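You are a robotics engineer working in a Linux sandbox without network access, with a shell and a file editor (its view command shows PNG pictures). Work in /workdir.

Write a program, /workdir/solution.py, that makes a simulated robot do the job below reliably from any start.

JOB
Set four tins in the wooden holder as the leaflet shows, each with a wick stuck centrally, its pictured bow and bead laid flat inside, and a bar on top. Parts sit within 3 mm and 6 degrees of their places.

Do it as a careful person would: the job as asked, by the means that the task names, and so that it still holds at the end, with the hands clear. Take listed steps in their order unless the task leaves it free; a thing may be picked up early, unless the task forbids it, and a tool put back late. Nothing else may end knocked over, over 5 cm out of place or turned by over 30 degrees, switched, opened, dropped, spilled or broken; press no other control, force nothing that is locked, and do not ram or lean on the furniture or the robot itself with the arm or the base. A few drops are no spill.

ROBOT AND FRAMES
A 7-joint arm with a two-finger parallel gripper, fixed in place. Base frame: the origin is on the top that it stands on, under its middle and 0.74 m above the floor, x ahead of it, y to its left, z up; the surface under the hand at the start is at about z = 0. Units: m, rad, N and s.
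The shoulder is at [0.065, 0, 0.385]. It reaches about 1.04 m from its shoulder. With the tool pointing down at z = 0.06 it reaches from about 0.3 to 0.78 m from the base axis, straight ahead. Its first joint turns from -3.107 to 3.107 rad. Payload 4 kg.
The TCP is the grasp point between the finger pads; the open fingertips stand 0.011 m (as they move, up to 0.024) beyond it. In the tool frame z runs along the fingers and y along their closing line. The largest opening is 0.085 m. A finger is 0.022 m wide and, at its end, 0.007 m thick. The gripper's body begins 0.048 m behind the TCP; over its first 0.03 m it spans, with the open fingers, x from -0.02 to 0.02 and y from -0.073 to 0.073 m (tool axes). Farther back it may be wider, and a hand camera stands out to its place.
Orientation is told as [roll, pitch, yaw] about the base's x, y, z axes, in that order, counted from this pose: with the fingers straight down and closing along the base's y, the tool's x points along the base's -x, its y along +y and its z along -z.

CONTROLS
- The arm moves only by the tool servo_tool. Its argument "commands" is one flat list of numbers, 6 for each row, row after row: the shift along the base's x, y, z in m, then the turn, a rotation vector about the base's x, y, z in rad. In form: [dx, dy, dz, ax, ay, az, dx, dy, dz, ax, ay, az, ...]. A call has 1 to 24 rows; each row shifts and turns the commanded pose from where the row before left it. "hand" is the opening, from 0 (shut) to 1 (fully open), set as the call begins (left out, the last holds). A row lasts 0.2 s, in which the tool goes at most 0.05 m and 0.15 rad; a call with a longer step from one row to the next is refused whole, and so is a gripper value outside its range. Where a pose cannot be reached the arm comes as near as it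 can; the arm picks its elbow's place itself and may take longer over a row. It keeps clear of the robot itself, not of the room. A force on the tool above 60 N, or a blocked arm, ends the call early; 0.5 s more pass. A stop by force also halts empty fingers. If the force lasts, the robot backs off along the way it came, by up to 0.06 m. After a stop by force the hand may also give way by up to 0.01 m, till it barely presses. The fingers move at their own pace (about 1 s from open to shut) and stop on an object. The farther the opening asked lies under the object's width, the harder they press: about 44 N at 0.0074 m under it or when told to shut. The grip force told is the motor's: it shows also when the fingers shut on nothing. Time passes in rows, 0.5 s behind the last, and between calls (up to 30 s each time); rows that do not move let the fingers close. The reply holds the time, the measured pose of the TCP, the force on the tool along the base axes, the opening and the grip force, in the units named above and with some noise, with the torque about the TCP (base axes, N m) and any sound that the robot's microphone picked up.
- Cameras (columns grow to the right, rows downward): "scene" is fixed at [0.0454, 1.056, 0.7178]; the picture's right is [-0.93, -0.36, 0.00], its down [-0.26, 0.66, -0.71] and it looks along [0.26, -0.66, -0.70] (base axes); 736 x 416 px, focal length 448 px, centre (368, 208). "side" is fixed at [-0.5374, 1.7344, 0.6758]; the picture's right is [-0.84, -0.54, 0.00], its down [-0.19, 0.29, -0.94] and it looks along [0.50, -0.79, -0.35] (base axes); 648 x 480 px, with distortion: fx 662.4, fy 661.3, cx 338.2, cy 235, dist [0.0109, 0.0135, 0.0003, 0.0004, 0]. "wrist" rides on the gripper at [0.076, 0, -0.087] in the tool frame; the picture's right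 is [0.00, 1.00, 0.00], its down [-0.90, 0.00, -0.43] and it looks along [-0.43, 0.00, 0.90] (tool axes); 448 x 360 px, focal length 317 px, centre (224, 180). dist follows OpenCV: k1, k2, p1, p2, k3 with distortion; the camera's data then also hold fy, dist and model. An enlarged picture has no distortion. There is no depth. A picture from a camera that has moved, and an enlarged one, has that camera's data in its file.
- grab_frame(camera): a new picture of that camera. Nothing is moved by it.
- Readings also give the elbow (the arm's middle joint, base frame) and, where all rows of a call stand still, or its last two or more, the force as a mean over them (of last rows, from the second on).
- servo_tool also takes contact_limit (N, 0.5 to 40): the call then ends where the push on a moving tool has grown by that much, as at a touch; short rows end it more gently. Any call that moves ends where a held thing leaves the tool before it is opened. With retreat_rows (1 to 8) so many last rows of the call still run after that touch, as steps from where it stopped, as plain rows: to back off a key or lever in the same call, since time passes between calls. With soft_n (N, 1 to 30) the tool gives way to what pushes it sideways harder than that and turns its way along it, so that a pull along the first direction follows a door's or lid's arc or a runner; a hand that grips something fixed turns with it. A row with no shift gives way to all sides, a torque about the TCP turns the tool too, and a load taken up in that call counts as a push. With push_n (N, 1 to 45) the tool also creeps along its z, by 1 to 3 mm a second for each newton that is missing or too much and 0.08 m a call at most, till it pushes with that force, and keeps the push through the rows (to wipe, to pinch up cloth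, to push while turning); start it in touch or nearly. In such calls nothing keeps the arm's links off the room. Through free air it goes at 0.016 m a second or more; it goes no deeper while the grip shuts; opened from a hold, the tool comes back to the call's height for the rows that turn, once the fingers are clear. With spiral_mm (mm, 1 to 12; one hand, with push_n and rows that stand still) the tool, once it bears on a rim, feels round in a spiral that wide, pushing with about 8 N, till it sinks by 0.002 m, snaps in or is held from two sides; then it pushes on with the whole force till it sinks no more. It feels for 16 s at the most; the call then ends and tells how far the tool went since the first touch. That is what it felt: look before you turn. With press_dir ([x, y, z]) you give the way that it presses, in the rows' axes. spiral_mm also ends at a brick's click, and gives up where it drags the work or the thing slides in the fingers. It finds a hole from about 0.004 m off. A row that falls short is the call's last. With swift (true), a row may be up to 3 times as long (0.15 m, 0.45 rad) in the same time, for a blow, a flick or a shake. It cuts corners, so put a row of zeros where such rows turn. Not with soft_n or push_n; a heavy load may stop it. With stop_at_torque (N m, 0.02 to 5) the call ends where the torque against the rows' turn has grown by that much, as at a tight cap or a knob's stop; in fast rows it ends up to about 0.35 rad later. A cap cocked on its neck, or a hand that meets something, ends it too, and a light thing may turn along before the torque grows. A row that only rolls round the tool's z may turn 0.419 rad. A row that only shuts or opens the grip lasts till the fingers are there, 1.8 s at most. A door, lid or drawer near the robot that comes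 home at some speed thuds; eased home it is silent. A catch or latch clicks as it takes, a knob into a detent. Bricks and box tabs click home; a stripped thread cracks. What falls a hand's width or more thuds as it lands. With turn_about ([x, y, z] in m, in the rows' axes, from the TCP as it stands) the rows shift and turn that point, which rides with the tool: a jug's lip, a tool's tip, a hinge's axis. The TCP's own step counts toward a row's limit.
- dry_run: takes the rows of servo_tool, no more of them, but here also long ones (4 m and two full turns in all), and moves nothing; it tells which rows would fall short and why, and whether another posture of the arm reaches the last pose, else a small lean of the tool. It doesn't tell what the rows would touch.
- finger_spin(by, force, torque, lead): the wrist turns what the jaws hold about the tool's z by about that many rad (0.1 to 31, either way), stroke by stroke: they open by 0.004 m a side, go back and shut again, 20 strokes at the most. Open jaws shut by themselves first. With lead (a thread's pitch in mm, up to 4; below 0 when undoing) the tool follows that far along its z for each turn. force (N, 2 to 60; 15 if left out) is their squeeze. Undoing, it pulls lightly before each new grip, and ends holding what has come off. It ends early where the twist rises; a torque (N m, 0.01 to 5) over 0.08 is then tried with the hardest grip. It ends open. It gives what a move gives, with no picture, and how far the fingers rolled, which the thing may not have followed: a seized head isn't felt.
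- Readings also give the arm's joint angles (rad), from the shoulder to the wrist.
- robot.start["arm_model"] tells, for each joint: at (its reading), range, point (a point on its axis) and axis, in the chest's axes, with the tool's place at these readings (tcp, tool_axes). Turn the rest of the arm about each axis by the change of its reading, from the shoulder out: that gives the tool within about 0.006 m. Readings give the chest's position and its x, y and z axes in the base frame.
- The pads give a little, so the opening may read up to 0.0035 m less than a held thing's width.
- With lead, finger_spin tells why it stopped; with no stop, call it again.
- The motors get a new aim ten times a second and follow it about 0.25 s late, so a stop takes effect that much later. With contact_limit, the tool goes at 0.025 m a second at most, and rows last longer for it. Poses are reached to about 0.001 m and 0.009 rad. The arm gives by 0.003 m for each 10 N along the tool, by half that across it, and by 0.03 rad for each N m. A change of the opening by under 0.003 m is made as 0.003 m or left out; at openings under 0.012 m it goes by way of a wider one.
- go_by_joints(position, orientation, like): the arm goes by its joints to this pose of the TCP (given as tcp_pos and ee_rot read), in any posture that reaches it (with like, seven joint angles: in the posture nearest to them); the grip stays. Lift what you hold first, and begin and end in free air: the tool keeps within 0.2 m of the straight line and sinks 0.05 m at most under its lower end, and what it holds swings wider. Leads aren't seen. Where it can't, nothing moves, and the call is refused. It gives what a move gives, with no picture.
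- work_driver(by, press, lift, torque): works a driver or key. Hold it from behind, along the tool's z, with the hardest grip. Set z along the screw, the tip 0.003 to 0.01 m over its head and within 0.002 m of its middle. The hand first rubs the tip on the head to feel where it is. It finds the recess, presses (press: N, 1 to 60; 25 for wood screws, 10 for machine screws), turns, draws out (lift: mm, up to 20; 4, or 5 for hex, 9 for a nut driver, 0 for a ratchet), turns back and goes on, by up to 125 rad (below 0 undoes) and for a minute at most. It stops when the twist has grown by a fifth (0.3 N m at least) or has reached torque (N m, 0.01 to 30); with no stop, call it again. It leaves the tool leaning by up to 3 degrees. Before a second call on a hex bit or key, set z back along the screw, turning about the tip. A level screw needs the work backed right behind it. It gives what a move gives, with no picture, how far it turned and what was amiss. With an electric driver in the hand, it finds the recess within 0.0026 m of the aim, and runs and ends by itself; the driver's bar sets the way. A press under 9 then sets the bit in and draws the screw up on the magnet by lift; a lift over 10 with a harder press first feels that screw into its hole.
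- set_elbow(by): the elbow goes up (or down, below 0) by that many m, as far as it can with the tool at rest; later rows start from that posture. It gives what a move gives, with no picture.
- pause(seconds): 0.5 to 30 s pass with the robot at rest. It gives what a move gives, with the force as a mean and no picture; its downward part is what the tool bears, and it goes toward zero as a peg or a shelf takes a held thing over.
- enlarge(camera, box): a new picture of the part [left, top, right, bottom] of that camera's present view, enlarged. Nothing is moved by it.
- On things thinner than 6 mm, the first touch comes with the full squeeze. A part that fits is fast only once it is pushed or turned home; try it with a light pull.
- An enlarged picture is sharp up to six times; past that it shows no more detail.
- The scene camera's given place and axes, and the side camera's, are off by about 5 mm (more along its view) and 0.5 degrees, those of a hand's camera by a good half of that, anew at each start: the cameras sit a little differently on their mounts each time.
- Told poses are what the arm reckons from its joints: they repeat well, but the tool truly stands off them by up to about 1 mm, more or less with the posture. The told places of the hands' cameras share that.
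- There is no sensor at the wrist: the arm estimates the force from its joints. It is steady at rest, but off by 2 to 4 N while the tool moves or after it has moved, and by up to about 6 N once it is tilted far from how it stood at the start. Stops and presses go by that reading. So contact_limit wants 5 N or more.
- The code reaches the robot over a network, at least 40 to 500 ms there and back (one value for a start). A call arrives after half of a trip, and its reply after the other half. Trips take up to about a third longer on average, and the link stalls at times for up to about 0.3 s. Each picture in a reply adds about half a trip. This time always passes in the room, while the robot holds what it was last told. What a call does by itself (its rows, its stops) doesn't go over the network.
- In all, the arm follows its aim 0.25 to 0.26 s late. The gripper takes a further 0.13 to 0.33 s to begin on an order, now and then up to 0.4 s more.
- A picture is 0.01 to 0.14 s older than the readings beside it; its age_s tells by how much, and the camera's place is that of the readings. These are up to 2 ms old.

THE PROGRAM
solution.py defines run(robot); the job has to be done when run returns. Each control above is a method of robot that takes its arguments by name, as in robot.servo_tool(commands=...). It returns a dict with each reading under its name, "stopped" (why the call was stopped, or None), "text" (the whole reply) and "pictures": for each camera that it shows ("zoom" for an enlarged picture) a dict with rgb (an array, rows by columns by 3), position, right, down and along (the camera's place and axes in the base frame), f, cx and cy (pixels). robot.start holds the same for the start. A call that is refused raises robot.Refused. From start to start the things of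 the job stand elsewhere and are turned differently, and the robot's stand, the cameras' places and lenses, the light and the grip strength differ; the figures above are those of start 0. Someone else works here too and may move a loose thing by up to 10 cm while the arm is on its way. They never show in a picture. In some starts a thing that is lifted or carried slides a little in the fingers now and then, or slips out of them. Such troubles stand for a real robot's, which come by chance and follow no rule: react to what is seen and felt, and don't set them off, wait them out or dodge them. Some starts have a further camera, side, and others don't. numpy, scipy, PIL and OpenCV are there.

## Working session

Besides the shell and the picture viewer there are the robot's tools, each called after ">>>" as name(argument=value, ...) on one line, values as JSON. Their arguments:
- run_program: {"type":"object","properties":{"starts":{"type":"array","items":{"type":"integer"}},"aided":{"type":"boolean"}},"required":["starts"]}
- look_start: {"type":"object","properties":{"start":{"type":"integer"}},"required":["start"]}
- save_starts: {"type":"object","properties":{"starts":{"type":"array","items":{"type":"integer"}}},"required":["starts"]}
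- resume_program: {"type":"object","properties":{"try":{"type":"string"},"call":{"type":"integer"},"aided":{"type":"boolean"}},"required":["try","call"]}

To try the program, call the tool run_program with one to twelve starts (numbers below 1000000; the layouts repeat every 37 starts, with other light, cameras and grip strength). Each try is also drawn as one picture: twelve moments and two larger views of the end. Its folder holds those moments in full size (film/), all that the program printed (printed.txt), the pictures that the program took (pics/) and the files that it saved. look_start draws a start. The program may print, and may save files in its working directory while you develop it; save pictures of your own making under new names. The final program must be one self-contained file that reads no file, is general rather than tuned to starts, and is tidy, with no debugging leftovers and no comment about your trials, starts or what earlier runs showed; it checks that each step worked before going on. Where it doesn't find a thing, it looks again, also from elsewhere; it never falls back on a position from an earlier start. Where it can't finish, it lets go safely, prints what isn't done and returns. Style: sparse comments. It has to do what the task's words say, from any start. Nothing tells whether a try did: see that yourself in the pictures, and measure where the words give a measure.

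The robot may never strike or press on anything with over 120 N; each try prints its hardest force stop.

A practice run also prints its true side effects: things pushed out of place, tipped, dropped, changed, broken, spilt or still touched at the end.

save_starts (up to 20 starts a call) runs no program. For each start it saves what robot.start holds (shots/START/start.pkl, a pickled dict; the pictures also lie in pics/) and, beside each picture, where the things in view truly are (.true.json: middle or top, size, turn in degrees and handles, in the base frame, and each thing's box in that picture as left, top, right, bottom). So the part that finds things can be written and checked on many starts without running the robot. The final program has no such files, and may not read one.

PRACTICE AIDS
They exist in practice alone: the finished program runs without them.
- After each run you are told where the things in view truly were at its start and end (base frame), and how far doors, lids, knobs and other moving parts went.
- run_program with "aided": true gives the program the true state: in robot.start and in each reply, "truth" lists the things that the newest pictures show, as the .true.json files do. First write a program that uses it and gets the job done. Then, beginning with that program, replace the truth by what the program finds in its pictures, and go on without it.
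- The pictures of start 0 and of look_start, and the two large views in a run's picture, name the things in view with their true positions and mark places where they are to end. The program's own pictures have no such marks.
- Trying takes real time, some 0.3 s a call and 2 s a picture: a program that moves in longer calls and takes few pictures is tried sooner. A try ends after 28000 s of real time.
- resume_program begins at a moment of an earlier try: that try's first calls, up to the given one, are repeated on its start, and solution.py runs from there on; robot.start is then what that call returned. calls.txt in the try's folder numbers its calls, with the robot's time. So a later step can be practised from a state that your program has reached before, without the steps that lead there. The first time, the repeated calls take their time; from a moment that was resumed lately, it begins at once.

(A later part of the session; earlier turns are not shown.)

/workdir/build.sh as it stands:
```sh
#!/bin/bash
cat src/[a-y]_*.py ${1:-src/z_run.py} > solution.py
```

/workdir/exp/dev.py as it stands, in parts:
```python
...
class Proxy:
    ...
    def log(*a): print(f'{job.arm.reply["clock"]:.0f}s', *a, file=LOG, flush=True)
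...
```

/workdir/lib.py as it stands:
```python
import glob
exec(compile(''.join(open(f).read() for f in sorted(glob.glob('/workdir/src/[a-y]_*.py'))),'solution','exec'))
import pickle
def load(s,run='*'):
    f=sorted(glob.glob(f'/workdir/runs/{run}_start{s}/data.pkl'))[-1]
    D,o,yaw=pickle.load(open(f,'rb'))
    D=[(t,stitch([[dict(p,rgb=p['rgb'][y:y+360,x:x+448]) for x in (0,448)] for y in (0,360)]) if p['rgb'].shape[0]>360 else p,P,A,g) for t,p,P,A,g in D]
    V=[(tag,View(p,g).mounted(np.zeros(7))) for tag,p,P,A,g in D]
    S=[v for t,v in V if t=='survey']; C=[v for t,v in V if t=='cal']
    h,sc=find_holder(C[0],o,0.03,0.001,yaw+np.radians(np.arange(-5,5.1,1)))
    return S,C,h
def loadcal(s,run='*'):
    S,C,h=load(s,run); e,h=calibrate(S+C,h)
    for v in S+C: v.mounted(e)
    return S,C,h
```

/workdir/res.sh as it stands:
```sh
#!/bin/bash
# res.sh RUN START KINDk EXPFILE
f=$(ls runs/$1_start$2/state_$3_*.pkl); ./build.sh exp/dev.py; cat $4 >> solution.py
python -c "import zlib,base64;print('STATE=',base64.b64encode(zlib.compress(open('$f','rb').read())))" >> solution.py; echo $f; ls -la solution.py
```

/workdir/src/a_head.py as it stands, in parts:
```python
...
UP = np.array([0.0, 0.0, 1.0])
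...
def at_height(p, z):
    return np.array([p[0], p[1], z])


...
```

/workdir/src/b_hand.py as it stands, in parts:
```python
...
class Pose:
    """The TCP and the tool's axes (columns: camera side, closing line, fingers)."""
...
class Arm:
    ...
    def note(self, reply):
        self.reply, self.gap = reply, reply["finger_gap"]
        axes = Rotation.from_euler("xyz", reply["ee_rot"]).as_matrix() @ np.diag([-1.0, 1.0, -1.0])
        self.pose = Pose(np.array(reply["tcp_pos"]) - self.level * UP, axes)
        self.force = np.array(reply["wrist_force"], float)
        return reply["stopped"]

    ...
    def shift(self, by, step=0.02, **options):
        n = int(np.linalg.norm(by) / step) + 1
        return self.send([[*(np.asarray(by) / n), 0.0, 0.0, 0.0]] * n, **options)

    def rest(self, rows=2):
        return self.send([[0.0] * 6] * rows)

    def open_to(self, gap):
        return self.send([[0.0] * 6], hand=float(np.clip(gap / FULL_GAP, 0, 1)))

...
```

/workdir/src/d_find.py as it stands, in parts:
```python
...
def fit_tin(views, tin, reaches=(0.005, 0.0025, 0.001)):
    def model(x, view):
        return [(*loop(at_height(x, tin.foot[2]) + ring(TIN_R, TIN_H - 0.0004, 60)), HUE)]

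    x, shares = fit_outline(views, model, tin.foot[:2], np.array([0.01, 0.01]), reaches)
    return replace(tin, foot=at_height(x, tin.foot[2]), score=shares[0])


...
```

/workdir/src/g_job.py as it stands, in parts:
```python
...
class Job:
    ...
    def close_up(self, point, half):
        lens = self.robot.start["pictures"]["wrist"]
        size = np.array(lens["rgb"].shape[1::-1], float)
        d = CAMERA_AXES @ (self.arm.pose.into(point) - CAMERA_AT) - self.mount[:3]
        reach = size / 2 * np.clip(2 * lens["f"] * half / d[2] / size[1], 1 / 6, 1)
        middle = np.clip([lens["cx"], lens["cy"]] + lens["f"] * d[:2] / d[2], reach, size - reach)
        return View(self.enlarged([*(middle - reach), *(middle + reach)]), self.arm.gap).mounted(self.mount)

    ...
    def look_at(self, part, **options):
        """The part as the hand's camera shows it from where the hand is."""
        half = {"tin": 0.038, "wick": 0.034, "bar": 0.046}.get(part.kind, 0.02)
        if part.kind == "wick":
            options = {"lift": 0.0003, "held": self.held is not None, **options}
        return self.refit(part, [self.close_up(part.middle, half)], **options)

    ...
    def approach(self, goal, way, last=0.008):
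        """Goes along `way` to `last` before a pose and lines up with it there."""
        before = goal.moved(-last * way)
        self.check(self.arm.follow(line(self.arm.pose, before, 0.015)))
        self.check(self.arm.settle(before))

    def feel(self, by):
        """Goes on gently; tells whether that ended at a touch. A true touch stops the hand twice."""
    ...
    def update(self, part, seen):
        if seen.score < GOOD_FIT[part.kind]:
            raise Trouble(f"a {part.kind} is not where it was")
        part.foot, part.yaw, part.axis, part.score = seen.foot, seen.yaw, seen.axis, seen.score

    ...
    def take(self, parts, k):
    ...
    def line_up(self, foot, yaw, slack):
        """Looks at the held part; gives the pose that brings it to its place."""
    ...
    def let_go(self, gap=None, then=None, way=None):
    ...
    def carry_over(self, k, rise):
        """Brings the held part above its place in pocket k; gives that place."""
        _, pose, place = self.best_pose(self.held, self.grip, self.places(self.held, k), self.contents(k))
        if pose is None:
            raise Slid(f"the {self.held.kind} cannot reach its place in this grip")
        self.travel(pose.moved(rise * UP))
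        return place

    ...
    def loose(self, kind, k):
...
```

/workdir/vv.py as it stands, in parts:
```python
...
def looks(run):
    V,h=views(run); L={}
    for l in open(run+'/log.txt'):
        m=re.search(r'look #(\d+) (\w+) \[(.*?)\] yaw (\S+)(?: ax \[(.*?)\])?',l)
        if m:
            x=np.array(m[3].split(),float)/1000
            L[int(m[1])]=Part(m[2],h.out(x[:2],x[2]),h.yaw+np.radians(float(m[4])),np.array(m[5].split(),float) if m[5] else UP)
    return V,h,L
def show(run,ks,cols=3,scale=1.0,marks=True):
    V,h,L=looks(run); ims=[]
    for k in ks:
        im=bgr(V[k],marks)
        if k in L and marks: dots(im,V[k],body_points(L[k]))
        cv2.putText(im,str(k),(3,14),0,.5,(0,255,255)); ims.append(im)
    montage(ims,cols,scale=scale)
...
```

```bash
cd /workdir && sed -n 330,600p src/g_job.py; cat src/z_run.py; cat exp/dev.py; cat vv.py
```

```text
                       yaw=heading(spin @ unit(part.yaw)))

    def line_up(self, foot, yaw, slack):
        """Looks at the held part; gives the pose that brings it to its place."""
        expected = self.in_hand()
        seen = self.look_at(expected)
        if not self.holding():
            raise Trouble(f"the {seen.kind} slipped out")
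        if seen.score < 0.8 * GOOD_FIT[seen.kind] or apart(seen.foot, expected.foot) > slack:
            raise Slid(f"the {seen.kind} has slid in the fingers")
        return carried(self.arm.pose, replace(seen, foot=at_height(seen.foot, expected.foot[2])), foot,
                       seen.yaw if yaw is None else yaw)

    def let_go(self, gap=None, then=None, way=None):
        arm, wide = self.arm, self.grip.wide
        self.held = None
        arm.open_to(gap or wide)
        arm.rest(1)
        if then:
            arm.open_to(then)
        self.check(arm.shift(-0.065 * arm.pose.axes[:, 2] if way is None else way, 0.012))
        arm.rest(1)

    # ---- putting down

    def free_spots(self, part):
        """Bare places on the bench with room all round, the handiest first."""
        world = self.world
        spots = world.holder.out(lattice((-0.3, -0.3), (0.3, 0.3), 0.02))
        taken = np.vstack([world.fixtures, world.furniture] + [body_points(p) for p in world.parts if p is not part])
        room = cKDTree(taken[:, :2]).query(spots[:, :2])[0] - (0.03 if part.kind in ("tin", "bar") or part.lying else 0.01)
        out = np.linalg.norm((spots - SHOULDER)[:, :2], axis=1)
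        costs = (4 * ramp(room, 0.07 if part.lying else 0.045, 0.01) + 10 * np.maximum(abs(out - 0.47) - 0.1, 0)
                 + 2 * np.linalg.norm(spots - part.foot, axis=1) + np.linalg.norm(spots - world.holder.origin, axis=1))
        return [spots[k] for k in np.argsort(costs) if room[k] > 0.012 and not world.cluttered(spots[k])
                and world.floor(spots[k]) == 0]

    def park(self):
        """Sets the held part down on the bench, where it can be taken in a better grip."""
        arm, part, grip = self.arm, self.held, self.grip
        goal, height = part, 0.0
        if grip.rights:
            spin = Rotation.align_vectors([UP], [part.axis])[0].as_matrix()
            grip = replace(grip, pose=Pose(part.foot + spin @ (grip.pose.p - part.foot), spin @ grip.pose.axes))
            goal = replace(part, axis=UP.copy())
        elif part.lying:
            height = max(TAB_R, part.foot[2] - lowest(grip.pose, finger_boxes(grip.width)))
        best = (np.inf, None, None)
        for rank, spot in enumerate(self.free_spots(part)[:40:3]):
            places = [(at_height(spot - goal.lying * WICK_H / 2 * unit(a), height + 0.0007), a) for a in all_round(12)]
            if goal.lying or part.kind in ("bow", "bar"):
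                places = [place for place in places if self.handy(replace(goal, foot=place[0], yaw=place[1]))]
            cost, pose, place = self.best_pose(goal, grip, places, [part])
            best = min(best, (cost + 0.05 * rank, pose, place), key=lambda option: option[0])
            if best[0] < 0.3 + 0.05 * rank:
                break
        if best[0] > 4:
            raise Trouble(f"there is no room to set a {part.kind} down")
        _, pose, (foot, yaw) = best
        self.travel(pose.moved(0.025 * UP))
        self.approach(pose, -UP, 0.01)
        self.feel(pose.p - arm.pose.p)
        if goal.lying:
            part.foot, part.yaw, part.axis = at_height(foot, TAB_R), yaw, np.cos(0.12) * unit(yaw) - np.sin(0.12) * UP
        else:
            part.foot, part.yaw, part.axis = at_height(foot, 0.0), yaw, UP.copy()
        self.let_go()

    def handy(self, part):
        """Whether a part that lay so could be taken in the grip that it needs next."""
        if part.lying:
            part = replace(part, foot=at_height(part.foot, TAB_R), axis=np.cos(0.12) * unit(part.yaw) - np.sin(0.12) * UP)
        clearance = self.world.obstacles([self.held])
        return any((grip.direct or grip.rights) and within_reach(grip.pose) and within_reach(grip.hover)
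                   and strain(grip.pose) < 0.3 and min(clearance(p, grip.wide) for p in (grip.pose, grip.hover)) > 0.005
                   for grip in GRIPS[part.kind](part, self.world))

    def carry_over(self, k, rise):
        """Brings the held part above its place in pocket k; gives that place."""
        _, pose, place = self.best_pose(self.held, self.grip, self.places(self.held, k), self.contents(k))
        if pose is None:
            raise Slid(f"the {self.held.kind} cannot reach its place in this grip")
        self.travel(pose.moved(rise * UP))
        return place

    def confirm(self, part, k, foot, yaw, slack):
        """Looks at a part that was let go; counts it as done if it lies in its place."""
        part.foot, part.axis = foot, UP.copy()
        part.yaw = part.yaw if yaw is None else yaw
        self.update(part, self.look_at(part))
        if apart(part.foot, foot) > slack or (yaw is not None and abs(wrap(part.yaw - yaw)) > np.radians(5)):
            raise Trouble(f"the {part.kind} is not in its place")
        part.placed, self.done[part.kind][k] = True, part

    def put_tin(self, k):
        arm, tin = self.arm, self.held
        foot, _ = self.carry_over(k, 0.02)
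        goal = self.line_up(foot, None, 0.003)
        self.approach(goal, -UP, 0.011)
        self.feel(goal.p - 0.002 * UP - arm.pose.p)
        if arm.pose.p[2] > goal.p[2] + 0.003:
            self.check(arm.shift(0.02 * UP))
            raise Slid("the tin does not go into its pocket")
        self.let_go(0.067)
        self.confirm(tin, k, foot, None, 0.002)

    def put_wick(self, k):
        arm, wick, tin = self.arm, self.held, self.done["tin"][k]
        foot, _ = self.carry_over(k, 0.035)
        self.update(tin, self.look_at(tin))
        goal = self.line_up(at_height(tin.foot, foot[2]), None, 0.003)
        for _ in range(3):
            self.approach(goal, -UP, 0.005)
            if not self.feel(-0.01 * UP) or abs(arm.pose.p[2] - goal.p[2]) > 0.005:
                self.check(arm.shift(0.035 * UP))
                raise Slid("the wick does not meet the tin's floor where it should")
            self.update(tin, self.look_at(tin))
            seen = self.look_at(replace(self.in_hand(), foot=at_height(self.in_hand().foot, foot[2])))
            if apart(seen.foot, tin.foot) < 0.0008:
                break
            goal = arm.pose.moved(at_height(tin.foot - seen.foot, 0.0))
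        stuck = False
        for force, depth in ((17, 0.012), (23, 0.034)):
            self.press(force, depth)
            stuck = self.lifts(tin)
            if stuck:
                break
        self.let_go(0.014)
        if not stuck:
            raise Trouble("the wick does not stick")
        wick.placed, self.done["wick"][k] = True, wick
        self.update(tin, self.look_at(tin))
        self.confirm(wick, k, at_height(tin.foot, foot[2]), None, 0.003)

    def press(self, force, most):
        """Bears down on what the hand touches, by `most` at the most, and eases off again."""
        arm, depth = self.arm, 0.0
        self.check(arm.shift(0.002 * UP))
        arm.rest(1)
        free = arm.force[2]
        while depth < most + 0.002 and arm.force[2] - free < force:
            step = 0.0018 if depth else 0.006
            self.check(arm.shift(-step * UP, 0.002))
            depth += step
        arm.rest(6)
        self.check(arm.shift(np.clip((arm.force[2] - free) / 2500, 0, depth) * UP, 0.003))

    def lifts(self, tin):
        """Whether the tin comes up with the hand; it is set down again."""
        arm, low = self.arm, self.arm.pose
        self.check(arm.shift(0.013 * UP, 0.004))
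        view = [self.close_up(tin.middle, 0.042)]
        raised, left = (fit_tin(view, replace(tin, foot=tin.foot + by), (0.002, 0.001)) for by in (arm.pose.p - low.p, 0.0))
        self.feel(low.p - 0.001 * UP - arm.pose.p)
        return raised.score > left.score

    def put_bow(self, k):
        """The fingers straddle the wick and drop the bow from as low as they fit into the tin."""
        arm, bow = self.arm, self.held
        foot, yaw = self.carry_over(k, 0.064)
        goal = self.line_up(foot + 0.0095 * UP, yaw, 0.0015)
        self.approach(goal, -UP, 0.056)
        self.approach(goal, -UP, 0.018)
        self.feel(goal.p - arm.pose.p)
        self.let_go(0.0245, then=0.016, way=0.07 * UP)
        self.confirm(bow, k, foot, yaw, 0.0026)

    def put_bead(self, k):
        arm, bead = self.arm, self.held
        foot, yaw = self.carry_over(k, 0.064)
        goal = self.line_up(foot + 0.0004 * UP, None, 0.0015)
        way = 0.015 * unit(yaw) + 0.07 * UP
        self.approach(goal, -way / 0.07, 0.056)
        self.approach(goal, -way / 0.07, 0.012)
        self.feel(goal.p - arm.pose.p)
        self.let_go(0.016, way=way)
        self.confirm(bead, k, foot, None, 0.0026)

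    def put_bar(self, k):
        arm, bar, wick = self.arm, self.held, self.done["wick"][k]
        foot, yaw = self.carry_over(k, 0.042)
        tip = wick.foot + WICK_H * wick.axis
        goal = self.line_up(at_height(tip, foot[2]), yaw, 0.003)
        self.approach(goal, -UP, tip[2] + 0.003 - foot[2])
        self.feel(goal.p - 0.002 * UP - arm.pose.p)
        if arm.pose.p[2] > goal.p[2] + 0.003:
            self.check(arm.shift((tip[2] + 0.012 - self.in_hand().foot[2]) * UP))
            raise Slid("the bar does not go over the wick")
        self.let_go(0.022)
        self.confirm(bar, k, foot, yaw, 0.0026)

    # ---- the steps

    def loose(self, kind, k):
        parts = self.world.of(kind, placed=False)
        if kind in ("bow", "bead"):
            inks = self.world.palette.inks[kind]

            def unlike(part, ink):
                return np.linalg.norm((part.tone - ink)[1:])

            parts = [part for part in parts if unlike(part, inks[k]) < min(0.45, 0.1 + min(unlike(part, ink) for ink in inks))]
        return parts

    def in_the_way(self, k):
        """Loose parts where the tin of pocket k has to go."""
        return [part for part in self.world.parts if not part.placed and part.kind != "tin"
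                and np.linalg.norm((body_points(part) - self.world.pocket(k))[:, :2], axis=1).min() < TIN_R + 0.005]

    def unload(self):
        """Puts down what is still held and gets the hand clear."""
        arm = self.arm
        if self.held and self.holding():
            try:
                self.check(arm.shift(0.02 * UP))
                self.park()
            except Trouble:
                arm.shift(-max(0.0, lowest(arm.pose, finger_boxes(arm.gap) + self.load())) * UP, 0.004, contact_limit=5)
                arm.open_to(arm.gap + 0.004)
        self.held = None
        arm.shift(-0.04 * arm.pose.axes[:, 2])

    def step(self, kind, k):
        setbacks = 0
        for _ in range(16):
            try:
                blocking = self.in_the_way(k) if kind == "tin" else []
                parts = blocking or self.loose(kind, k)
                if not parts:
                    raise Trouble(f"no {kind} was found")
                self.take(parts, None if blocking else k)
                if self.grip.direct and not blocking:
                    getattr(self, "put_" + kind)(k)
                    return
                self.park()
            except Trouble as trouble:
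                print(f"{kind} {k + 1}: {trouble}")
                if self.done[kind][k]:
                    return
                setbacks += 1
                if setbacks == self.patience:
                    break
                self.unload()
                self.look_again()
        raise Trouble(f"{kind} {k + 1} could not be put in")

    def work(self):
        self.get_bearings()
        for kind in self.done:
            for k in range(4):
                if kind == "bar":
                    wick = self.done["wick"][k]
                    self.update(wick, fit_wick(self.look_round(wick.middle, 0.036), wick, lift=0.0005, sway=0.05))
                self.step(kind, k)

    def finish(self):
        self.unload()
        self.arm.shift(max(0.0, 0.2 - self.arm.pose.p[2]) * UP, 0.03)
        missing = [f"{kind} {k + 1}" for kind, parts in self.done.items() for k in range(4) if not parts[k]]
        print("Not done: " + ", ".join(missing) if missing else "All four tins are ready.")


def run(robot):
    job = Job(robot)
    try:
        job.work()
    except (Trouble, robot.Refused) as trouble:
        print(f"Stopping: {trouble}")
    finally:
        job.finish()
import time, pickle
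np.set_printoptions(suppress=True, linewidth=200, precision=2)
class PK(pickle.Pickler):
    def persistent_id(self,o):
        if isinstance(o,type) and globals().get(o.__name__) is o: return o.__name__
class UP_(pickle.Unpickler):
    def persistent_load(self,name): return globals()[name]
class Proxy:
    def __init__(s,r): s.r,s.n,s.truth=r,0,None
    def __getattr__(s,k):
        f=getattr(s.r,k)
        if k in('start','Refused'): return f
        def g(**kw):
            s.n+=1; rep=f(**kw)
            if rep.get('truth') and k in('enlarge','grab_frame'): s.truth=rep['truth']
            return rep
        return g
def run(robot):
    robot=Proxy(robot)
    if 'STATE' in globals():
        robot.start=dict(robot.r.start,pictures={'wrist':dict(rgb=np.zeros((360,448,3)),f=316.9,cx=224.,cy=180.)})
    job = Job(robot); job.patience=3; t0=time.time(); LOG=open('log.txt','w'); VIEWS=[]
    def log(*a): print(f'{job.arm.reply["clock"]:.0f}s', *a, file=LOG, flush=True)
    def loc(p):
        h=job.world.holder
        return f'{p.kind} {np.append(h.into(p.foot),p.foot[2])*1000} yaw {np.degrees(wrap(p.yaw-h.yaw)):.1f}'+(f' ax {p.axis}' if p.kind=='wick' else '')+f' sc {p.score:.2f}'
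    def hook(obj,name,after):
        f=getattr(obj,name)
        def g(*a,**k):
            r=f(*a,**k); after(r,*a,**k); return r
        setattr(obj,name,g)
    hook(job,'take_stock',lambda r,v:(log('STOCK',round(time.time()-t0),*['\n    '+loc(p) for p in job.world.parts if not p.placed]),pickle.dump(([(x.rgb.clip(0,255).astype(np.uint8),x.told,x.f,x.centre,x.gap) for x in v],job.mount,job.holder.origin,job.holder.yaw),open(f'survey{job.surveys}.pkl','wb'))))
    hook(job,'apply',lambda r,m,h,v:log('mount',m*1000,h.origin*1000,np.degrees(h.yaw)))
    hook(job,'plan',lambda r,ps,k:log('PLAN',k,loc(r[0]),'cost',round(r[1].cost,2),'direct',r[1].direct,'rights',r[1].rights,'lean',np.degrees(r[1].pose.tilt).round(),'twist',round(r[1].pose.twist,2),'w',r[1].wide))
    n=[0]
    def true(p):
        T=robot.truth; T=T.get('things',[]) if isinstance(T,dict) else T or []
        T=[t for t in T if p.kind==t['name'].split()[-1]]
        if not T: return ''
        t=min(T,key=lambda t:apart(t['centre'],p.middle)); h=job.world.holder
        return f"TRUE {np.append(h.into(np.array(t['centre'])),t['centre'][2])*1000} yaw {np.degrees(wrap(np.radians(t['yaw']+90)-h.yaw)):.0f} tilt {t['tilt']}"
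    def seen(r,p,**k): log('  look #%d'%n[0],loc(r),'d',np.round(job.world.holder.into(r.foot)-job.world.holder.into(p.foot),5)*1000,round(np.degrees(wrap(r.yaw-p.yaw)),1),true(r))
    step=job.step
    def dumped(kind,k):
        PK(open(f'state_{kind}{k}_{robot.n}.pkl','wb')).dump({a:getattr(job,a) for a in('mount','world','done','holder','ghosts','surveys')}); step(kind,k)
    job.step=dumped
    hook(job,'look_at',seen)
    def keep(r,*a): VIEWS.append((r.rgb.astype(np.uint8),r.told,r.f,r.centre,r.gap)); n[0]=len(VIEWS)-1
    hook(job,'close_up',keep)
    hook(job,'feel',lambda r,by:log('  feel',by*1000,r,'z',round(job.arm.pose.p[2]*1000,1),'F',job.arm.force))
    hook(job,'press',lambda r,f,m:log('  press',f,job.arm.force,round(job.arm.pose.p[2]*1000,1)))
    hook(job,'take',lambda r,*a:log('  took gap',job.arm.gap,job.arm.reply['grip_force'],'q',np.round(job.arm.reply['joint angles'],1)))
    hook(job,'lifts',lambda r,t:log('  lifts',r))
    hook(job,'park',lambda r:log('  parked'))
    hook(job,'study',lambda r,w:log('  studied',loc(w)))
    hook(job.arm,'note',lambda r,rep:r and log('  STOP',r[:150],'gap',rep['finger_gap']))
    hook(job.arm,'can_follow',lambda r,p:r or log('  dry run says no'))
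    import builtins
    globals()['print']=lambda *a,**k:(builtins.print(*a,**k), k.get('file') or builtins.print('!!',*a,file=LOG,flush=True))
    try:
        if 'STATE' in globals():
            import io,zlib,base64
            job.__dict__.update(UP_(io.BytesIO(zlib.decompress(base64.b64decode(STATE)))).load())
            job.arm.level=job.mount[6]; job.arm.note(job.arm.reply); job.arm.rest(1)
            experiment(job,log)
        else: job.work()
    except (Trouble, robot.Refused) as trouble:
        print(f"Stopping: {trouble}")
    finally:
        job.finish()
        pickle.dump((VIEWS,job.mount,job.holder.origin,job.holder.yaw),open('views.pkl','wb'))
        print('real',round(time.time()-t0))
from lib import *
from tools import *
def views(run):
    V,mount,o,yaw=pickle.load(open(run+'/views.pkl','rb'))
    return [mk(v,mount) for v in V],Frame(o,yaw)
def mk(v,mount):
    rgb,told,f,c,gap=v
    return View(dict(rgb=rgb,position=told[0],right=told[1][0],down=told[1][1],along=told[1][2],f=f,cx=c[0]+.5,cy=c[1]+.5),gap).mounted(mount)
def survey(run,n=1):
    V,mount,o,yaw=pickle.load(open(f'{run}/survey{n}.pkl','rb'))
    return [mk(v,mount) for v in V],Frame(o,yaw)
def bgr(v,mask=False):
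    im=v.rgb.clip(0,255).astype(np.uint8)[:,:,::-1].copy()
    if mask:
        cs,_=cv2.findContours(np.uint8(v.free<.5),cv2.RETR_LIST,cv2.CHAIN_APPROX_NONE); cv2.drawContours(im,cs,-1,(0,0,255),1)
    return im
def dots(im,v,pts,col=(0,255,0)):
    for p in v.project(pts): cv2.circle(im,tuple(int(round(x*8)) for x in p),8,col,-1,cv2.LINE_AA,3)
    return im
import re
np.set_printoptions(suppress=True,precision=2,linewidth=200)
def looks(run):
    V,h=views(run); L={}
    for l in open(run+'/log.txt'):
        m=re.search(r'look #(\d+) (\w+) \[(.*?)\] yaw (\S+)(?: ax \[(.*?)\])?',l)
        if m:
            x=np.array(m[3].split(),float)/1000
            L[int(m[1])]=Part(m[2],h.out(x[:2],x[2]),h.yaw+np.radians(float(m[4])),np.array(m[5].split(),float) if m[5] else UP)
    return V,h,L
def show(run,ks,cols=3,scale=1.0,marks=True):
    V,h,L=looks(run); ims=[]
    for k in ks:
        im=bgr(V[k],marks)
        if k in L and marks: dots(im,V[k],body_points(L[k]))
        cv2.putText(im,str(k),(3,14),0,.5,(0,255,255)); ims.append(im)
    montage(ims,cols,scale=scale)
def crop(v,p,half,out=330):
    c=v.project(p); r=half*v.scale(p); s=out/2/r
    M=np.array([[s,0,out/2-s*c[0]],[0,s,out/2-s*c[1]]])
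    im=cv2.warpAffine(bgr(v),M,(out,out),flags=cv2.INTER_CUBIC)
    def mark(P,col=(0,255,0)):
        for q in v.project(P)*s+M[:,2]: cv2.circle(im,tuple(int(x) for x in q),1,col,-1)
        return im
    return im,mark
```

```bash
cd /workdir && ls runs | tail -8; ./lg 024 2 | tail -60; echo; ./lg 024 5 | tail -50
```

```text
022_start2
022_start5
023_start0
023_start2
023_start5
024_start0
024_start2
024_start5
354s feel [ 1.5 0.5 -10.3] False z 63.1 F [1.5 0.1 5.1]
354s lifts True
360s look #18 tin [-45.43 43.16 6. ] yaw 45.0 sc 1.00 d [-0.17 -0.82] 0.0 TRUE [-45.37 41.94 19. ] yaw -178 tilt 0
360s look #19 wick [-45.28 44.21 7.99] yaw 45.0 ax [-0. -0. 1.] sc 0.96 d [0.15 1.05] 0.0 TRUE [-44.66 44.06 35. ] yaw -100 tilt 0
360s PLAN 1 wick [ 141.24 -136.11 -0.95] yaw 45.0 ax [0. 0.01 1. ] sc 0.96 cost 0.0 DTrue RFalse lean [ 0. -0. 0.] twist -0.09 w 0.018
367s look #20 wick [ 141.17 -136.09 -0.94] yaw 45.0 ax [0.01 0. 1. ] sc 0.95 d [-0.07 0.02] 0.0 TRUE [178.71 -97.47 27. ] yaw -150 tilt 0
373s touch gap 0.018
374s feel [ 0.12 -0.09 -25.8 ] False z 55.9 F [ 1.3 -0.8 3.6]
384s took gap 0.0024 28.0 q [-0.3 0.8 -0.2 1.8 0.3 0.6 -0.4]
388s look #21 tin [46.44 44.24 6. ] yaw 45.0 sc 0.98 d [-0.03 -0.17] 0.0 TRUE [46.55 43.31 19. ] yaw 166 tilt 0
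388s look #22 wick [45.71 45.56 42.56] yaw 75.2 ax [0. 0. 1.] sc 0.96 d [-0.29 0.56] 0.0 TRUE [-44.66 44.06 35. ] yaw -100 tilt 0
392s touch gap 0.0024
393s touch gap 0.0024
393s feel [ -0. -0. -10.] True z 64.3 F [0.3 2.3 3.1]
393s look #23 tin [46.37 44.74 6. ] yaw 45.0 sc 0.99 d [-0.07 0.5 ] 0.0 TRUE [46.55 43.31 19. ] yaw 166 tilt 0
393s look #24 wick [46.54 44.76 8. ] yaw 75.1 ax [0. 0. 1.] sc 0.96 d [-0.66 0.96] 0.0 TRUE [-44.66 44.06 35. ] yaw -100 tilt 0
406s press 17 [0.8 0.2 9.3] 63.4
410s feel [ 1.2 0.9 -10.9] False z 63.5 F [ 1.2 -1. 5.4]
410s lifts True
416s look #26 tin [46. 44.16 6. ] yaw 45.0 sc 0.99 d [-0.37 -0.58] 0.0 TRUE [45.84 42.6 19. ] yaw 165 tilt 0
416s look #27 wick [46.51 44.66 7.99] yaw 45.0 ax [-0. -0. 1.] sc 0.95 d [0.52 0.5 ] 0.0 TRUE [-44.66 44.06 35. ] yaw -100 tilt 0
416s PLAN 2 wick [179.2 -97.05 -0.53] yaw 45.0 ax [-0. 0.01 1. ] sc 0.95 cost 0.0 DTrue RFalse lean [ 0. -0. 0.] twist 0.41 w 0.018
422s look #28 wick [179.34 -96.89 -0.52] yaw 45.0 ax [0. 0. 1.] sc 0.94 d [0.14 0.16] 0.0 TRUE [178.71 -97.47 27. ] yaw -150 tilt 0
428s feel [ 0.07 0.05 -25.78] False z 55.6 F [0.2 0.1 2.2]
435s took gap 0.0024 27.8 q [-0.4 0.9 -0.3 1.6 0.4 0.7 0.1]
438s look #29 tin [ 46.19 -42.76 6. ] yaw 45.0 sc 0.99 d [-0.17 0.51] 0.0 TRUE [ 45.8 -43.66 19. ] yaw -40 tilt 0
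438s look #30 wick [ 45.84 -42.96 42.99] yaw 29.9 ax [ 0. -0. 1.] sc 0.96 d [0.1 0.69] 0.0 TRUE [ 45.8 -43.66 71. ] yaw -154 tilt 0
444s touch gap 0.0024
445s touch gap 0.0024
445s feel [ -0. -0. -10.] True z 64.0 F [1.2 0. 3.1]
445s look #31 tin [ 46.54 -42.59 6. ] yaw 45.0 sc 0.99 d [0.35 0.17] 0.0 TRUE [ 45.8 -43.66 19. ] yaw -40 tilt 0
445s look #32 wick [ 46.18 -42.57 8. ] yaw 29.9 ax [0. 0. 1.] sc 0.93 d [-0.06 0.58] 0.0 TRUE [ 46.51 -42.96 35. ] yaw -154 tilt 0
457s press 17 [-0.6 1.5 7.7] 63.8
461s feel [ 1.5 0.6 -11.5] False z 63.8 F [ 0. -0.4 6.3]
461s lifts False
480s press 23 [2.9 1.5 9.2] 52.0
484s feel [ 2.9 0.5 -10.5] False z 52.9 F [0.2 1.5 5.5]
484s lifts False
!! wick 3: the wick does not stick
585s STOCK 267 
585s PLAN 2 wick [ 46.71 -41.33 7.53] yaw 45.0 ax [ 0. -0. 1.] sc 0.94 cost 0.0 DTrue RFalse lean [ 0. -0. 0.] twist -0.12 w 0.018
610s look #35 wick [ 46.57 -41.35 7.52] yaw 45.0 ax [-0. -0. 1.] sc 0.94 d [-0.13 -0.02] 0.0 TRUE [ 46.51 -41.54 35. ] yaw -155 tilt 0
616s feel [ -0.35 -0.31 -25.92] False z 63.8 F [-3.3 -0.6 3.1]
622s took gap 0.0024 28.0 q [ 0.1 0.8 0. 1.8 -0. 0.6 -0.1]
624s look #36 tin [ 48.59 -42.43 6. ] yaw 45.0 sc 0.45 d [2.04 0.16] 0.0 TRUE [ 47.92 -44.37 55. ] yaw -40 tilt 0
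!! wick 3: a tin is not where it was
633s feel [ -0.41 -0.17 -10.22] False z 58.0 F [0.1 2.1 4.5]
638s parked
729s STOCK 332 
729s PLAN 2 wick [-160.23 -19.47 2.17] yaw 45.0 ax [-0. 0. 1.] sc 0.92 cost 0.0 DTrue RFalse lean [ 0. -0. 0.] twist -0.05 w 0.018
753s look #37 wick [-160.11 -19.47 2.16] yaw 45.0 ax [-0.01 0. 1. ] sc 0.95 d [0.13 0. ] 0.0 TRUE [-159.25 -19.52 29. ] yaw -124 tilt 0
762s feel [ 0.56 0.07 -26.17] False z 58.2 F [0.7 1.3 4.6]
772s took gap 0.0024 27.7 q [ 0.4 0.7 -0.2 2. 0.4 0.4 -0.4]
776s look #38 tin [ 47.54 -42.08 6. ] yaw 45.0 sc 0.43 d [1. 0.51] 0.0 TRUE [ 45.8 -43.66 54. ] yaw -38 tilt 0
!! wick 3: a tin is not where it was
!! Stopping: wick 3 could not be put in
788s feel [-0.1 0.25 -9.86] False z 58.2 F [-1. 0.9 5.1]
794s parked
!! Not done: wick 3, wick 4, bow 1, bow 2, bow 3, bow 4, bead 1, bead 2, bead 3, bead 4, bar 1, bar 2, bar 3, bar 4
!! real 351

346s touch gap 0.0025
346s feel [ -0. -0. -10.] True z 64.3 F [-0.8 0.3 -0.4]
346s look #16 tin [-45.44 43.54 6. ] yaw 0.0 sc 0.99 d [-0.1 -0.01] 0.0 TRUE [-46.6 42.54 19. ] yaw 123 tilt 0
346s look #17 wick [-45.18 43.1 8. ] yaw -14.8 ax [0. 0. 1.] sc 0.93 d [1.31 0.02] 0.0 TRUE [-121.51 -107.51 27. ] yaw -102 tilt 0
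358s press 17 [0.5 0.9 3.2] 58.9
361s feel [ 0.2 1.6 -11.8] False z 58.5 F [-0.2 0.8 1.1]
361s lifts True
366s look #19 tin [-45.71 42.97 6. ] yaw 0.0 sc 1.00 d [-0.27 -0.57] 0.0 TRUE [-46.6 42.54 19. ] yaw 123 tilt 0
366s look #20 wick [-45.72 42.31 8. ] yaw 0.0 ax [-0.01 0. 1. ] sc 0.98 d [-0.01 -0.66] 0.0 TRUE [-121.51 -107.51 27. ] yaw -102 tilt 0
366s PLAN 1 wick [-120.83 -107.21 -0.45] yaw 0.0 ax [ 0. -0. 1.] sc 0.91 cost 0.0 DTrue RFalse lean [ 0. -0. 0.] twist -0.1 w 0.018
372s look #21 wick [-121.27 -107.22 -0.44] yaw 0.0 ax [-0. 0. 1.] sc 0.94 d [-0.44 -0.01] 0.0 TRUE [-121.51 -107.51 27. ] yaw -102 tilt 0
376s feel [ 0.18 -0.21 -25.93] False z 55.9 F [ 1.3 -0.4 -0.4]
382s took gap 0.0025 16.8 q [ 1.3 0.7 -0.1 2.2 0.2 0.3 -0.3]
385s look #22 tin [45.96 43.71 6. ] yaw 0.0 sc 1.00 d [0.07 0.19] 0.0 TRUE [44.4 42.59 19. ] yaw -116 tilt 0
385s look #23 wick [46.89 43.73 42.87] yaw -14.9 ax [-0. 0.01 1. ] sc 0.96 d [0.84 0.11] 0.0 TRUE [45.4 42.59 70. ] yaw -116 tilt 0
393s touch gap 0.0025
394s touch gap 0.0025
394s feel [ -0. -0. -10.] True z 64.1 F [ 0. -0.2 0.5]
394s look #24 tin [45.84 43.69 6. ] yaw 0.0 sc 1.00 d [-0.12 -0.02] 0.0 TRUE [44.4 42.59 19. ] yaw -116 tilt 0
394s look #25 wick [45.94 43.94 8. ] yaw -14.9 ax [-0. 0.01 1. ] sc 0.95 d [ 0.59 -0.58] 0.0 TRUE [45.4 43.59 35. ] yaw -116 tilt 1
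406s press 17 [1.3 0.7 3.2] 58.5
410s feel [ 1. 0.9 -11.4] False z 58.4 F [-0.1 0.3 2. ]
410s lifts False
433s press 23 [0.1 1.7 7.2] 36.9
436s touch gap 0.0025
437s feel [ 1.1 3.3 -9.3] False z 37.4 F [-0.5 -0.9 2.4]
437s lifts False
!! wick 2: the wick does not stick
526s STOCK 265 
526s PLAN 1 wick [46.36 43.58 9.06] yaw 0.0 ax [-0.01 -0. 1. ] sc 0.92 cost 0.0 DTrue RFalse lean [ 0. -0. 0.] twist -0.1 w 0.018
551s look #28 wick [46.54 43.41 9.06] yaw 0.0 ax [-0.01 0. 1. ] sc 0.97 d [ 0.18 -0.17] 0.0 TRUE [45.4 42.59 35. ] yaw -115 tilt 0
555s feel [ -0.3 -0.09 -25.92] False z 65.2 F [0.8 0.3 0.8]
562s took gap 0.0025 15.6 q [ 1.1 0.9 -0.1 1.5 0.1 0.8 -0.2]
563s look #29 tin [47.2 44.53 6. ] yaw 0.0 sc 0.47 d [1.36 0.84] 0.0 TRUE [44.4 43.59 53. ] yaw -114 tilt 0
!! wick 2: a tin is not where it was
571s touch gap 0.0025
572s feel [-0.01 -0.29 -9.96] False z 59.4 F [ 1.1 -1.4 4.2]
578s parked
671s STOCK 336 
671s PLAN 1 wick [-159.5 19.56 1.66] yaw 0.0 ax [-0. -0.02 1. ] sc 0.87 cost 0.0 DTrue RFalse lean [ 0. -0. 0.] twist 0.04 w 0.018
695s look #30 wick [-159.47 19.1 1.66] yaw 0.0 ax [-0. -0.02 1. ] sc 0.98 d [ 0.02 -0.47] 0.0 TRUE [-159.59 18.47 29. ] yaw -84 tilt 0
701s feel [ -0.25 0.12 -25.93] False z 58.0 F [-0.4 1.3 -0.4]
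707s took gap 0.0025 16.1 q [ 1.4 0.8 -0.2 1.8 0.2 0.6 -0.2]
710s look #31 tin [46.41 44.92 6. ] yaw 0.0 sc 0.48 d [0.57 1.23] 0.0 TRUE [46.4 43.59 55. ] yaw -113 tilt 0
!! wick 2: a tin is not where it was
!! Stopping: wick 2 could not be put in
722s feel [ 0.27 0.7 -9.66] False z 58.1 F [-0.3 0.9 1.9]
727s parked
!! Not done: wick 2, wick 3, wick 4, bow 1, bow 2, bow 3, bow 4, bead 1, bead 2, bead 3, bead 4, bar 1, bar 2, bar 3, bar 4
!! real 353
```

```bash
cd /workdir && python - <<E
from vv import *
V,h,L=looks('runs/024_start2')
print(len(V))
show('runs/024_start2',[25,31,32,33,34,36],3,0.9)
E
```

```text
39
```

View /workdir/pics/m.png

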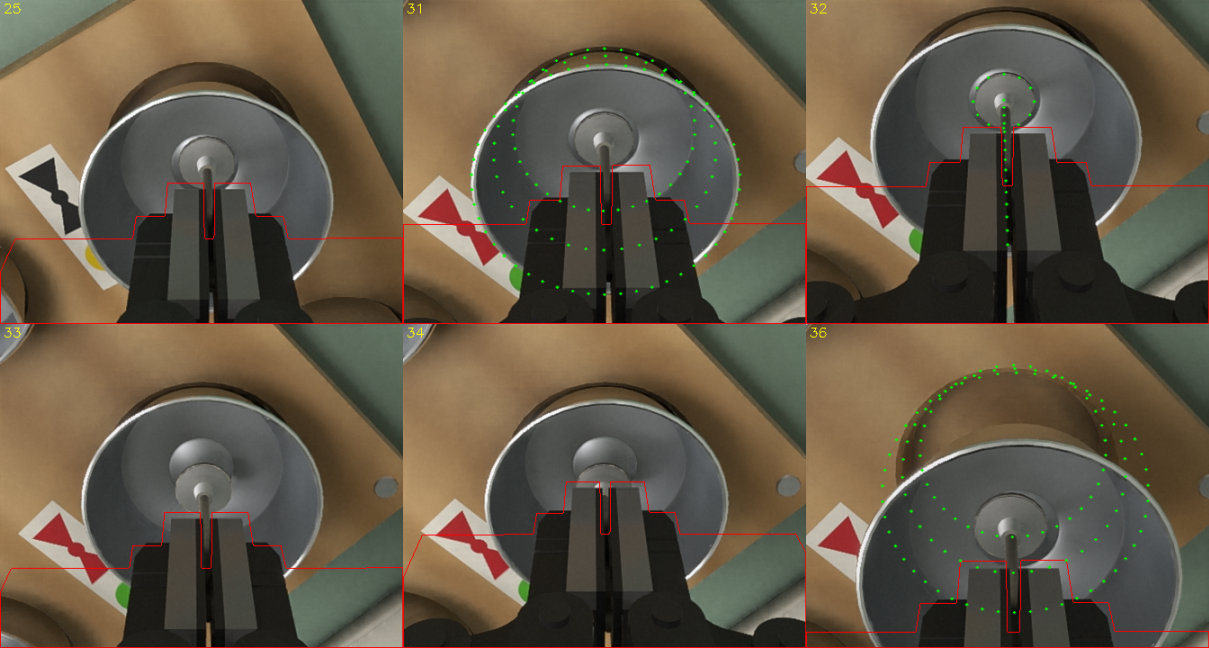

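```bash
cd /workdir && ls runs/024_start2/*.pkl runs/024_start0/*.pkl | xargs -n1 basename | tr '\n' ' '; grep -h -A3 -E "press" runs/02[234]_start*/log.txt | grep -E "press|lifts" | paste - - | tr -s ' ' | cut -c1-90 | head -50
cat > exp/stick.py <<'E'
def experiment(job,log):
    arm=job.arm
    def test(tin,tag):
        low=arm.pose
        arm.shift(0.013*UP,0.004)
        view=[job.close_up(tin.middle,0.042)]
        raised,left=(fit_tin(view,replace(tin,foot=tin.foot+by),(0.002,0.001)) for by in (arm.pose.p-low.p,0.0))
        log('TEST',tag,raised.score>left.score,round(raised.score,2),round(left.score,2),'drift',(arm.pose.p-low.p)*1000)
        return raised.score>left.score
    for k in range(4):
        job.take(job.loose('wick',k),k)
        wick,tin=job.held,job.done['tin'][k]
        foot,_=job.carry_over(k,0.035)
        job.update(tin,job.look_at(tin))
        goal=job.line_up(at_height(tin.foot,foot[2]),None,0.003)
        stuck=False
        if k in(0,2):
            for d in (-0.0005,0.0005,0.0015,0.0025,0.0035,0.005,0.0065,0.008):
                job.approach(goal,-UP,0.004); f=arm.force[2]
                arm.shift(-(0.004+d)*UP,0.002); arm.rest(3 if k==0 else 24)
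                log('depth',d,'F',round(arm.force[2]-f,1),arm.force,'z',round((arm.pose.p[2]-goal.p[2])*1000,1))
                arm.shift(max(d,0)*UP,0.002)
                if test(tin,d): stuck=True; break
        else:
            for mode in ('touch','wait','open','openwait'):
                job.approach(goal,-UP,0.004); f=arm.force[2]
                if k==1: job.feel(-0.01*UP)
                else: arm.shift(-0.0035*UP,0.002)
                if mode=='wait': arm.note(job.robot.pause(seconds=20))
                if mode.startswith('open'):
                    arm.open_to(0.014); arm.rest(1)
                    if mode=='openwait': arm.note(job.robot.pause(seconds=30))
                    arm.open_to(0.0); arm.rest(2)
                log(mode,'F',round(arm.force[2]-f,1),'z',round((arm.pose.p[2]-goal.p[2])*1000,1))
                if test(tin,mode): stuck=True; break
        job.feel(goal.p-0.001*UP-arm.pose.p)
        job.let_go(0.014); wick.placed=True; wick.foot=foot; job.done['wick'][k]=wick
E
./res.sh 024 2 wick0 exp/stick.py
```

```text
state_bead0_640.pkl state_bow0_487.pkl state_bow1_513.pkl state_bow2_544.pkl state_bow3_596.pkl state_tin0_104.pkl state_tin1_126.pkl state_tin2_151.pkl state_tin3_180.pkl state_wick0_308.pkl state_wick1_347.pkl state_wick2_390.pkl state_wick3_429.pkl survey1.pkl survey2.pkl views.pkl state_tin0_111.pkl state_tin1_134.pkl state_tin2_158.pkl state_tin3_186.pkl state_wick0_212.pkl state_wick1_250.pkl state_wick2_292.pkl survey1.pkl survey2.pkl survey3.pkl views.pkl 328s press 11 [-1.2 1. 3. ] 63.9	332s lifts False
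341s press 16 [-1.9 0.5 3.5] 63.3	346s lifts True
392s press 11 [-2.4 -0.9 1.9] 64.7	394s lifts True
434s press 11 [-1.5 1. 2.1] 63.7	438s lifts True
521s press 11 [-1.9 0.3 0.2] 63.9	524s lifts True
352s press 11 [-0.1 -0.7 3.5] 64.1	356s lifts False
366s press 16 [-1. 0.3 7.1] 63.4	372s lifts False
722s press 11 [-0.5 0.9 4. ] 64.2	727s lifts False
738s press 16 [-1.5 -1.7 9. ] 63.7	742s lifts False
342s press 11 [0.4 0.5 2. ] 63.7	345s lifts True
388s press 11 [1. 1.2 4.4] 63.5	393s lifts False
416s press 16 [0.7 0.1 6. ] 37.5	422s lifts False
348s press 15 [0. 2. 4.3] 63.8	352s lifts False
362s press 21 [-1.3 2.2 0.9] 63.2	366s lifts True
415s press 15 [ 0.1 -0.4 1.4] 64.1	420s lifts False
432s press 21 [0.4 3.6 3.9] 63.2	436s lifts True
484s press 15 [-1.2 1.6 1.3] 63.7	488s lifts True
570s press 15 [0.1 1.6 1.4] 64.6	574s lifts True
345s press 15 [ 0. -1.3 4.9] 63.0	349s lifts True
398s press 15 [ 1.2 -0.1 7.2] 62.4	403s lifts True
454s press 15 [-0.8 -1.6 4.6] 63.1	458s lifts True
505s press 15 [-0.2 -1.8 4.8] 63.3	509s lifts True
477s press 15 [-0.3 1. 2.9] 62.3	480s lifts True
527s press 15 [0.3 0.1 2.8] 60.0	531s lifts True
575s press 15 [-0.5 1. 2.2] 59.5	579s lifts True
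626s press 15 [ 0.3 -0.4 1.4] 58.7	630s lifts True
462s press 17 [-1.3 1.4 0.3] 62.6	466s lifts True
516s press 17 [-1.1 0. 3.6] 62.5	521s lifts True
566s press 17 [-1.3 0.4 0.1] 63.4	570s lifts True
643s press 17 [-1.9 1.6 3.2] 64.6	647s lifts True
350s press 17 [-0.2 2.5 6.4] 62.9	354s lifts True
406s press 17 [0.8 0.2 9.3] 63.4	410s lifts True
457s press 17 [-0.6 1.5 7.7] 63.8	461s lifts False
480s press 23 [2.9 1.5 9.2] 52.0	484s lifts False
358s press 17 [0.5 0.9 3.2] 58.9	361s lifts True
406s press 17 [1.3 0.7 3.2] 58.5	410s lifts False
433s press 23 [0.1 1.7 7.2] 36.9	437s lifts False
runs/024_start2/state_wick0_212.pkl
-rw-r--r-- 1 agent agent 598092 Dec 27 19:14 solution.py
```

>>> resume_program(try="024_start2", call=212, aided=true)

```text
start 2: the program ran to its end; ended at 692 s after 204 calls; force stops 0; side effects: none; picture: runs/025_start2/film.png
truly, at the start (base frame, m): unwicked tin middle [0.422, 0.375, 0.013], turned 77.0 degrees; tabbed wick middle [0.578, -0.079, 0.027], turned 75.0 degrees; puffy black bow middle [0.423, -0.003, 0.008], turned -125.0 degrees; large yellow bead middle [0.361, -0.006, 0.011], turned -135.0 degrees; wick bar middle [0.72, 0.2, 0.006], turned -70.0 degrees; unwicked tin middle [0.398, 0.268, 0.013], turned -130.0 degrees; tabbed wick middle [0.399, -0.202, 0.027], turned 80.0 degrees; puffy red bow middle [0.364, 0.056, 0.008], turned -150.0 degrees; large green bead middle [0.42, -0.065, 0.011], turned -135.0 degrees; wick bar middle [0.757, 0.31, 0.006], turned -50.0 degrees; unwicked tin middle [0.333, 0.181, 0.013], turned 45.0 degrees; tabbed wick middle [0.311, -0.115, 0.027], turned 52.0 degrees; puffy blue bow middle [0.453, -0.033, 0.008], turned -135.0 degrees; large pink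 bead middle [0.331, 0.024, 0.011], turned -135.0 degrees; wick bar middle [0.502, 0.302, 0.006], turned 0.0 degrees; unwicked tin middle [0.677, 0.081, 0.013], turned -135.0 degrees
truly, at the end (base frame, m): unwicked tin middle [0.519, 0.179, 0.019], turned 47.0 degrees; tabbed wick middle [0.523, 0.053, 0.035], turned 64.0 degrees; puffy black bow middle [0.423, -0.003, 0.008], turned -125.0 degrees; large yellow bead middle [0.361, -0.006, 0.011], turned -135.0 degrees; wick bar middle [0.72, 0.2, 0.006], turned -70.0 degrees; unwicked tin middle [0.523, 0.053, 0.019], turned -175.0 degrees; tabbed wick middle [0.519, 0.179, 0.035], turned 126.0 degrees; puffy red bow middle [0.364, 0.056, 0.008], turned -150.0 degrees; large green bead middle [0.42, -0.065, 0.011], turned -135.0 degrees; wick bar middle [0.757, 0.31, 0.006], turned -50.0 degrees; unwicked tin middle [0.583, 0.114, 0.019], turned 32.0 degrees; tabbed wick middle [0.457, 0.118, 0.035], turned 78.0 degrees; puffy blue bow middle [0.453, -0.033, 0.008], turned -135.0 degrees; large pink bead middle [0.331, 0.024, 0.011], turned -135.0 degrees; wick bar middle [0.502, 0.302, 0.006], turned 0.0 degrees; unwicked tin middle [0.457, 0.118, 0.019], turned -120.0 degrees
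Not done: bow 1, bow 2, bow 3, bow 4, bead 1, bead 2, bead 3, bead 4, bar 1, bar 2, bar 3, bar 4
real 151
```

```bash
cd /workdir && ./lg 025 2 | grep -vE "look|PLAN"
```

```text
322s feel [ 0.11 -0.09 -25.78] False z 54.9 F [ 0.4 -0.3 3.9]
328s took gap 0.0024 28.2 q [-0.7 0.7 -0.2 2. 0.3 0.4 -0.3]
340s depth -0.0005 F 0.9 [-0.4 -0.9 3. ] z 0.2
343s TEST -0.0005 False 0.42 0.99 drift [-0.2 0. 13.5]
352s depth 0.0005 F -1.3 [-0.4 1.1 1.2] z -0.2
355s TEST 0.0005 False 0.41 0.98 drift [-0.1 0. 13.2]
361s depth 0.0015 F 3.5 [0.5 3.2 6.9] z -0.8
363s TEST 0.0015 True 0.99 0.46 drift [ 0. 0.3 12.8]
366s feel [ 0.08 0.05 -13.77] False z 63.2 F [1.2 1. 2.9]
386s feel [ 0.07 -0.49 -25.7 ] False z 54.9 F [ 0.5 -1.2 4.4]
396s took gap 0.0024 28.0 q [-0.3 0.8 -0.2 1.8 0.3 0.6 -0.4]
404s touch gap 0.0024
406s touch gap 0.0024
406s feel [ -0. -0. -10.] True z 63.3 F [1.2 0.4 2.1]
406s touch F 0.7 z -0.7
407s TEST touch False 0.43 0.98 drift [-0.1 0.1 13. ]
411s touch gap 0.0024
412s touch gap 0.0024
412s feel [ -0. -0. -10.] True z 63.4 F [2.5 0.7 2.7]
433s wait F 0.0 z -0.5
435s TEST wait False 0.44 0.98 drift [-0.2 -0.3 12.7]
438s touch gap 0.0024
440s touch gap 0.0024
440s feel [ -0. -0. -10.] True z 63.1 F [ 0.1 -0.2 2.8]
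446s open F -0.9 z -1.0
447s TEST open False 0.4 0.98 drift [-0.1 0.2 13.3]
452s touch gap 0.0024
453s touch gap 0.0024
453s feel [ -0. -0. -10.] True z 62.8 F [ 0.9 -1. 2.7]
490s openwait F 0.2 z -1.3
492s TEST openwait True 0.99 0.62 drift [ 0.4 0.2 13.3]
494s feel [ -0.26 0.08 -12.96] False z 62.8 F [0.5 0. 3.6]
510s feel [ -0.01 -0.41 -25.78] False z 55.5 F [-0.1 -0.2 1. ]
516s took gap 0.0024 27.8 q [-0.4 0.9 -0.4 1.6 0.4 0.7 0.1]
532s depth -0.0005 F 2.0 [-0.8 0.4 3.1] z 0.4
535s TEST -0.0005 False 0.39 1.0 drift [ 0. 0.4 13.1]
549s depth 0.0005 F 1.0 [-0.1 0.7 3.6] z -0.4
551s TEST 0.0005 True 0.97 0.66 drift [-0.3 -0.4 13.6]
554s feel [ 0.02 0.34 -14.18] False z 63.6 F [-0.4 -1.3 6. ]
571s feel [ 0.2 0.17 -25.8 ] False z 54.9 F [-1.5 0.5 3.1]
578s took gap 0.0024 28.0 q [-0.5 0.6 -0.1 2.4 0.3 0.1 -0.4]
590s touch F -1.5 z 0.0
592s TEST touch False 0.4 0.98 drift [ 0.1 -0.1 12.9]
619s wait F -0.9 z 0.8
621s TEST wait False 0.38 0.98 drift [ 0.4 -0.5 12.2]
634s open F -1.2 z 0.4
635s TEST open False 0.37 0.96 drift [ 0.2 0.2 12.5]
679s openwait F 0.8 z 0.3
681s TEST openwait False 0.33 0.98 drift [-0.2 0.2 12.4]
684s feel [ 0.05 0.14 -13.75] False z 64.2 F [-0.2 0.2 4. ]
!! Not done: bow 1, bow 2, bow 3, bow 4, bead 1, bead 2, bead 3, bead 4, bar 1, bar 2, bar 3, bar 4
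!! real 151
```

```bash
cd /workdir && cat > exp/stick.py <<'E'
def experiment(job,log):
    arm=job.arm
    def test(tin,tag):
        low=arm.pose
        arm.shift(0.011*UP,0.004)
        view=[job.close_up(tin.middle,0.042)]
        raised,left=(fit_tin(view,replace(tin,foot=tin.foot+by),(0.002,0.001)) for by in (arm.pose.p-low.p,0.0))
        log('TEST',tag,raised.score>left.score,round(raised.score,2),round(left.score,2),'drift',(arm.pose.p-low.p)*1000)
        return raised.score>left.score
    for k in range(4):
        job.take(job.loose('wick',k),k)
        wick,tin=job.held,job.done['tin'][k]
        foot,_=job.carry_over(k,0.035)
        job.update(tin,job.look_at(tin))
        goal=job.line_up(at_height(tin.foot,foot[2]),None,0.003)
        job.approach(goal,-UP,0.004); job.feel(-0.01*UP); goal=Pose(at_height(goal.p,arm.pose.p[2]),goal.axes)
        arm.shift(0.003*UP)
        for d in (0.001,0.002,0.0035,0.005,0.007,0.009,0.002,0.002):
            job.approach(goal,-UP,0.003); f=arm.force[2]
            arm.shift(-(0.003+d)*UP,0.001); arm.rest(12)
            log('depth',d,'F',round(arm.force[2]-f,1),arm.force,'z',round((arm.pose.p[2]-goal.p[2])*1000,1))
            arm.shift(max(d,0)*UP,0.001)
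            test(tin,d)
        job.feel(goal.p-0.001*UP-arm.pose.p)
        job.let_go(0.014); wick.placed=True; wick.foot=foot; job.done['wick'][k]=wick
E
./res.sh 024 2 wick0 exp/stick.py
```

```text
runs/024_start2/state_wick0_212.pkl
-rw-r--r-- 1 agent agent 597446 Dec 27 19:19 solution.py
```

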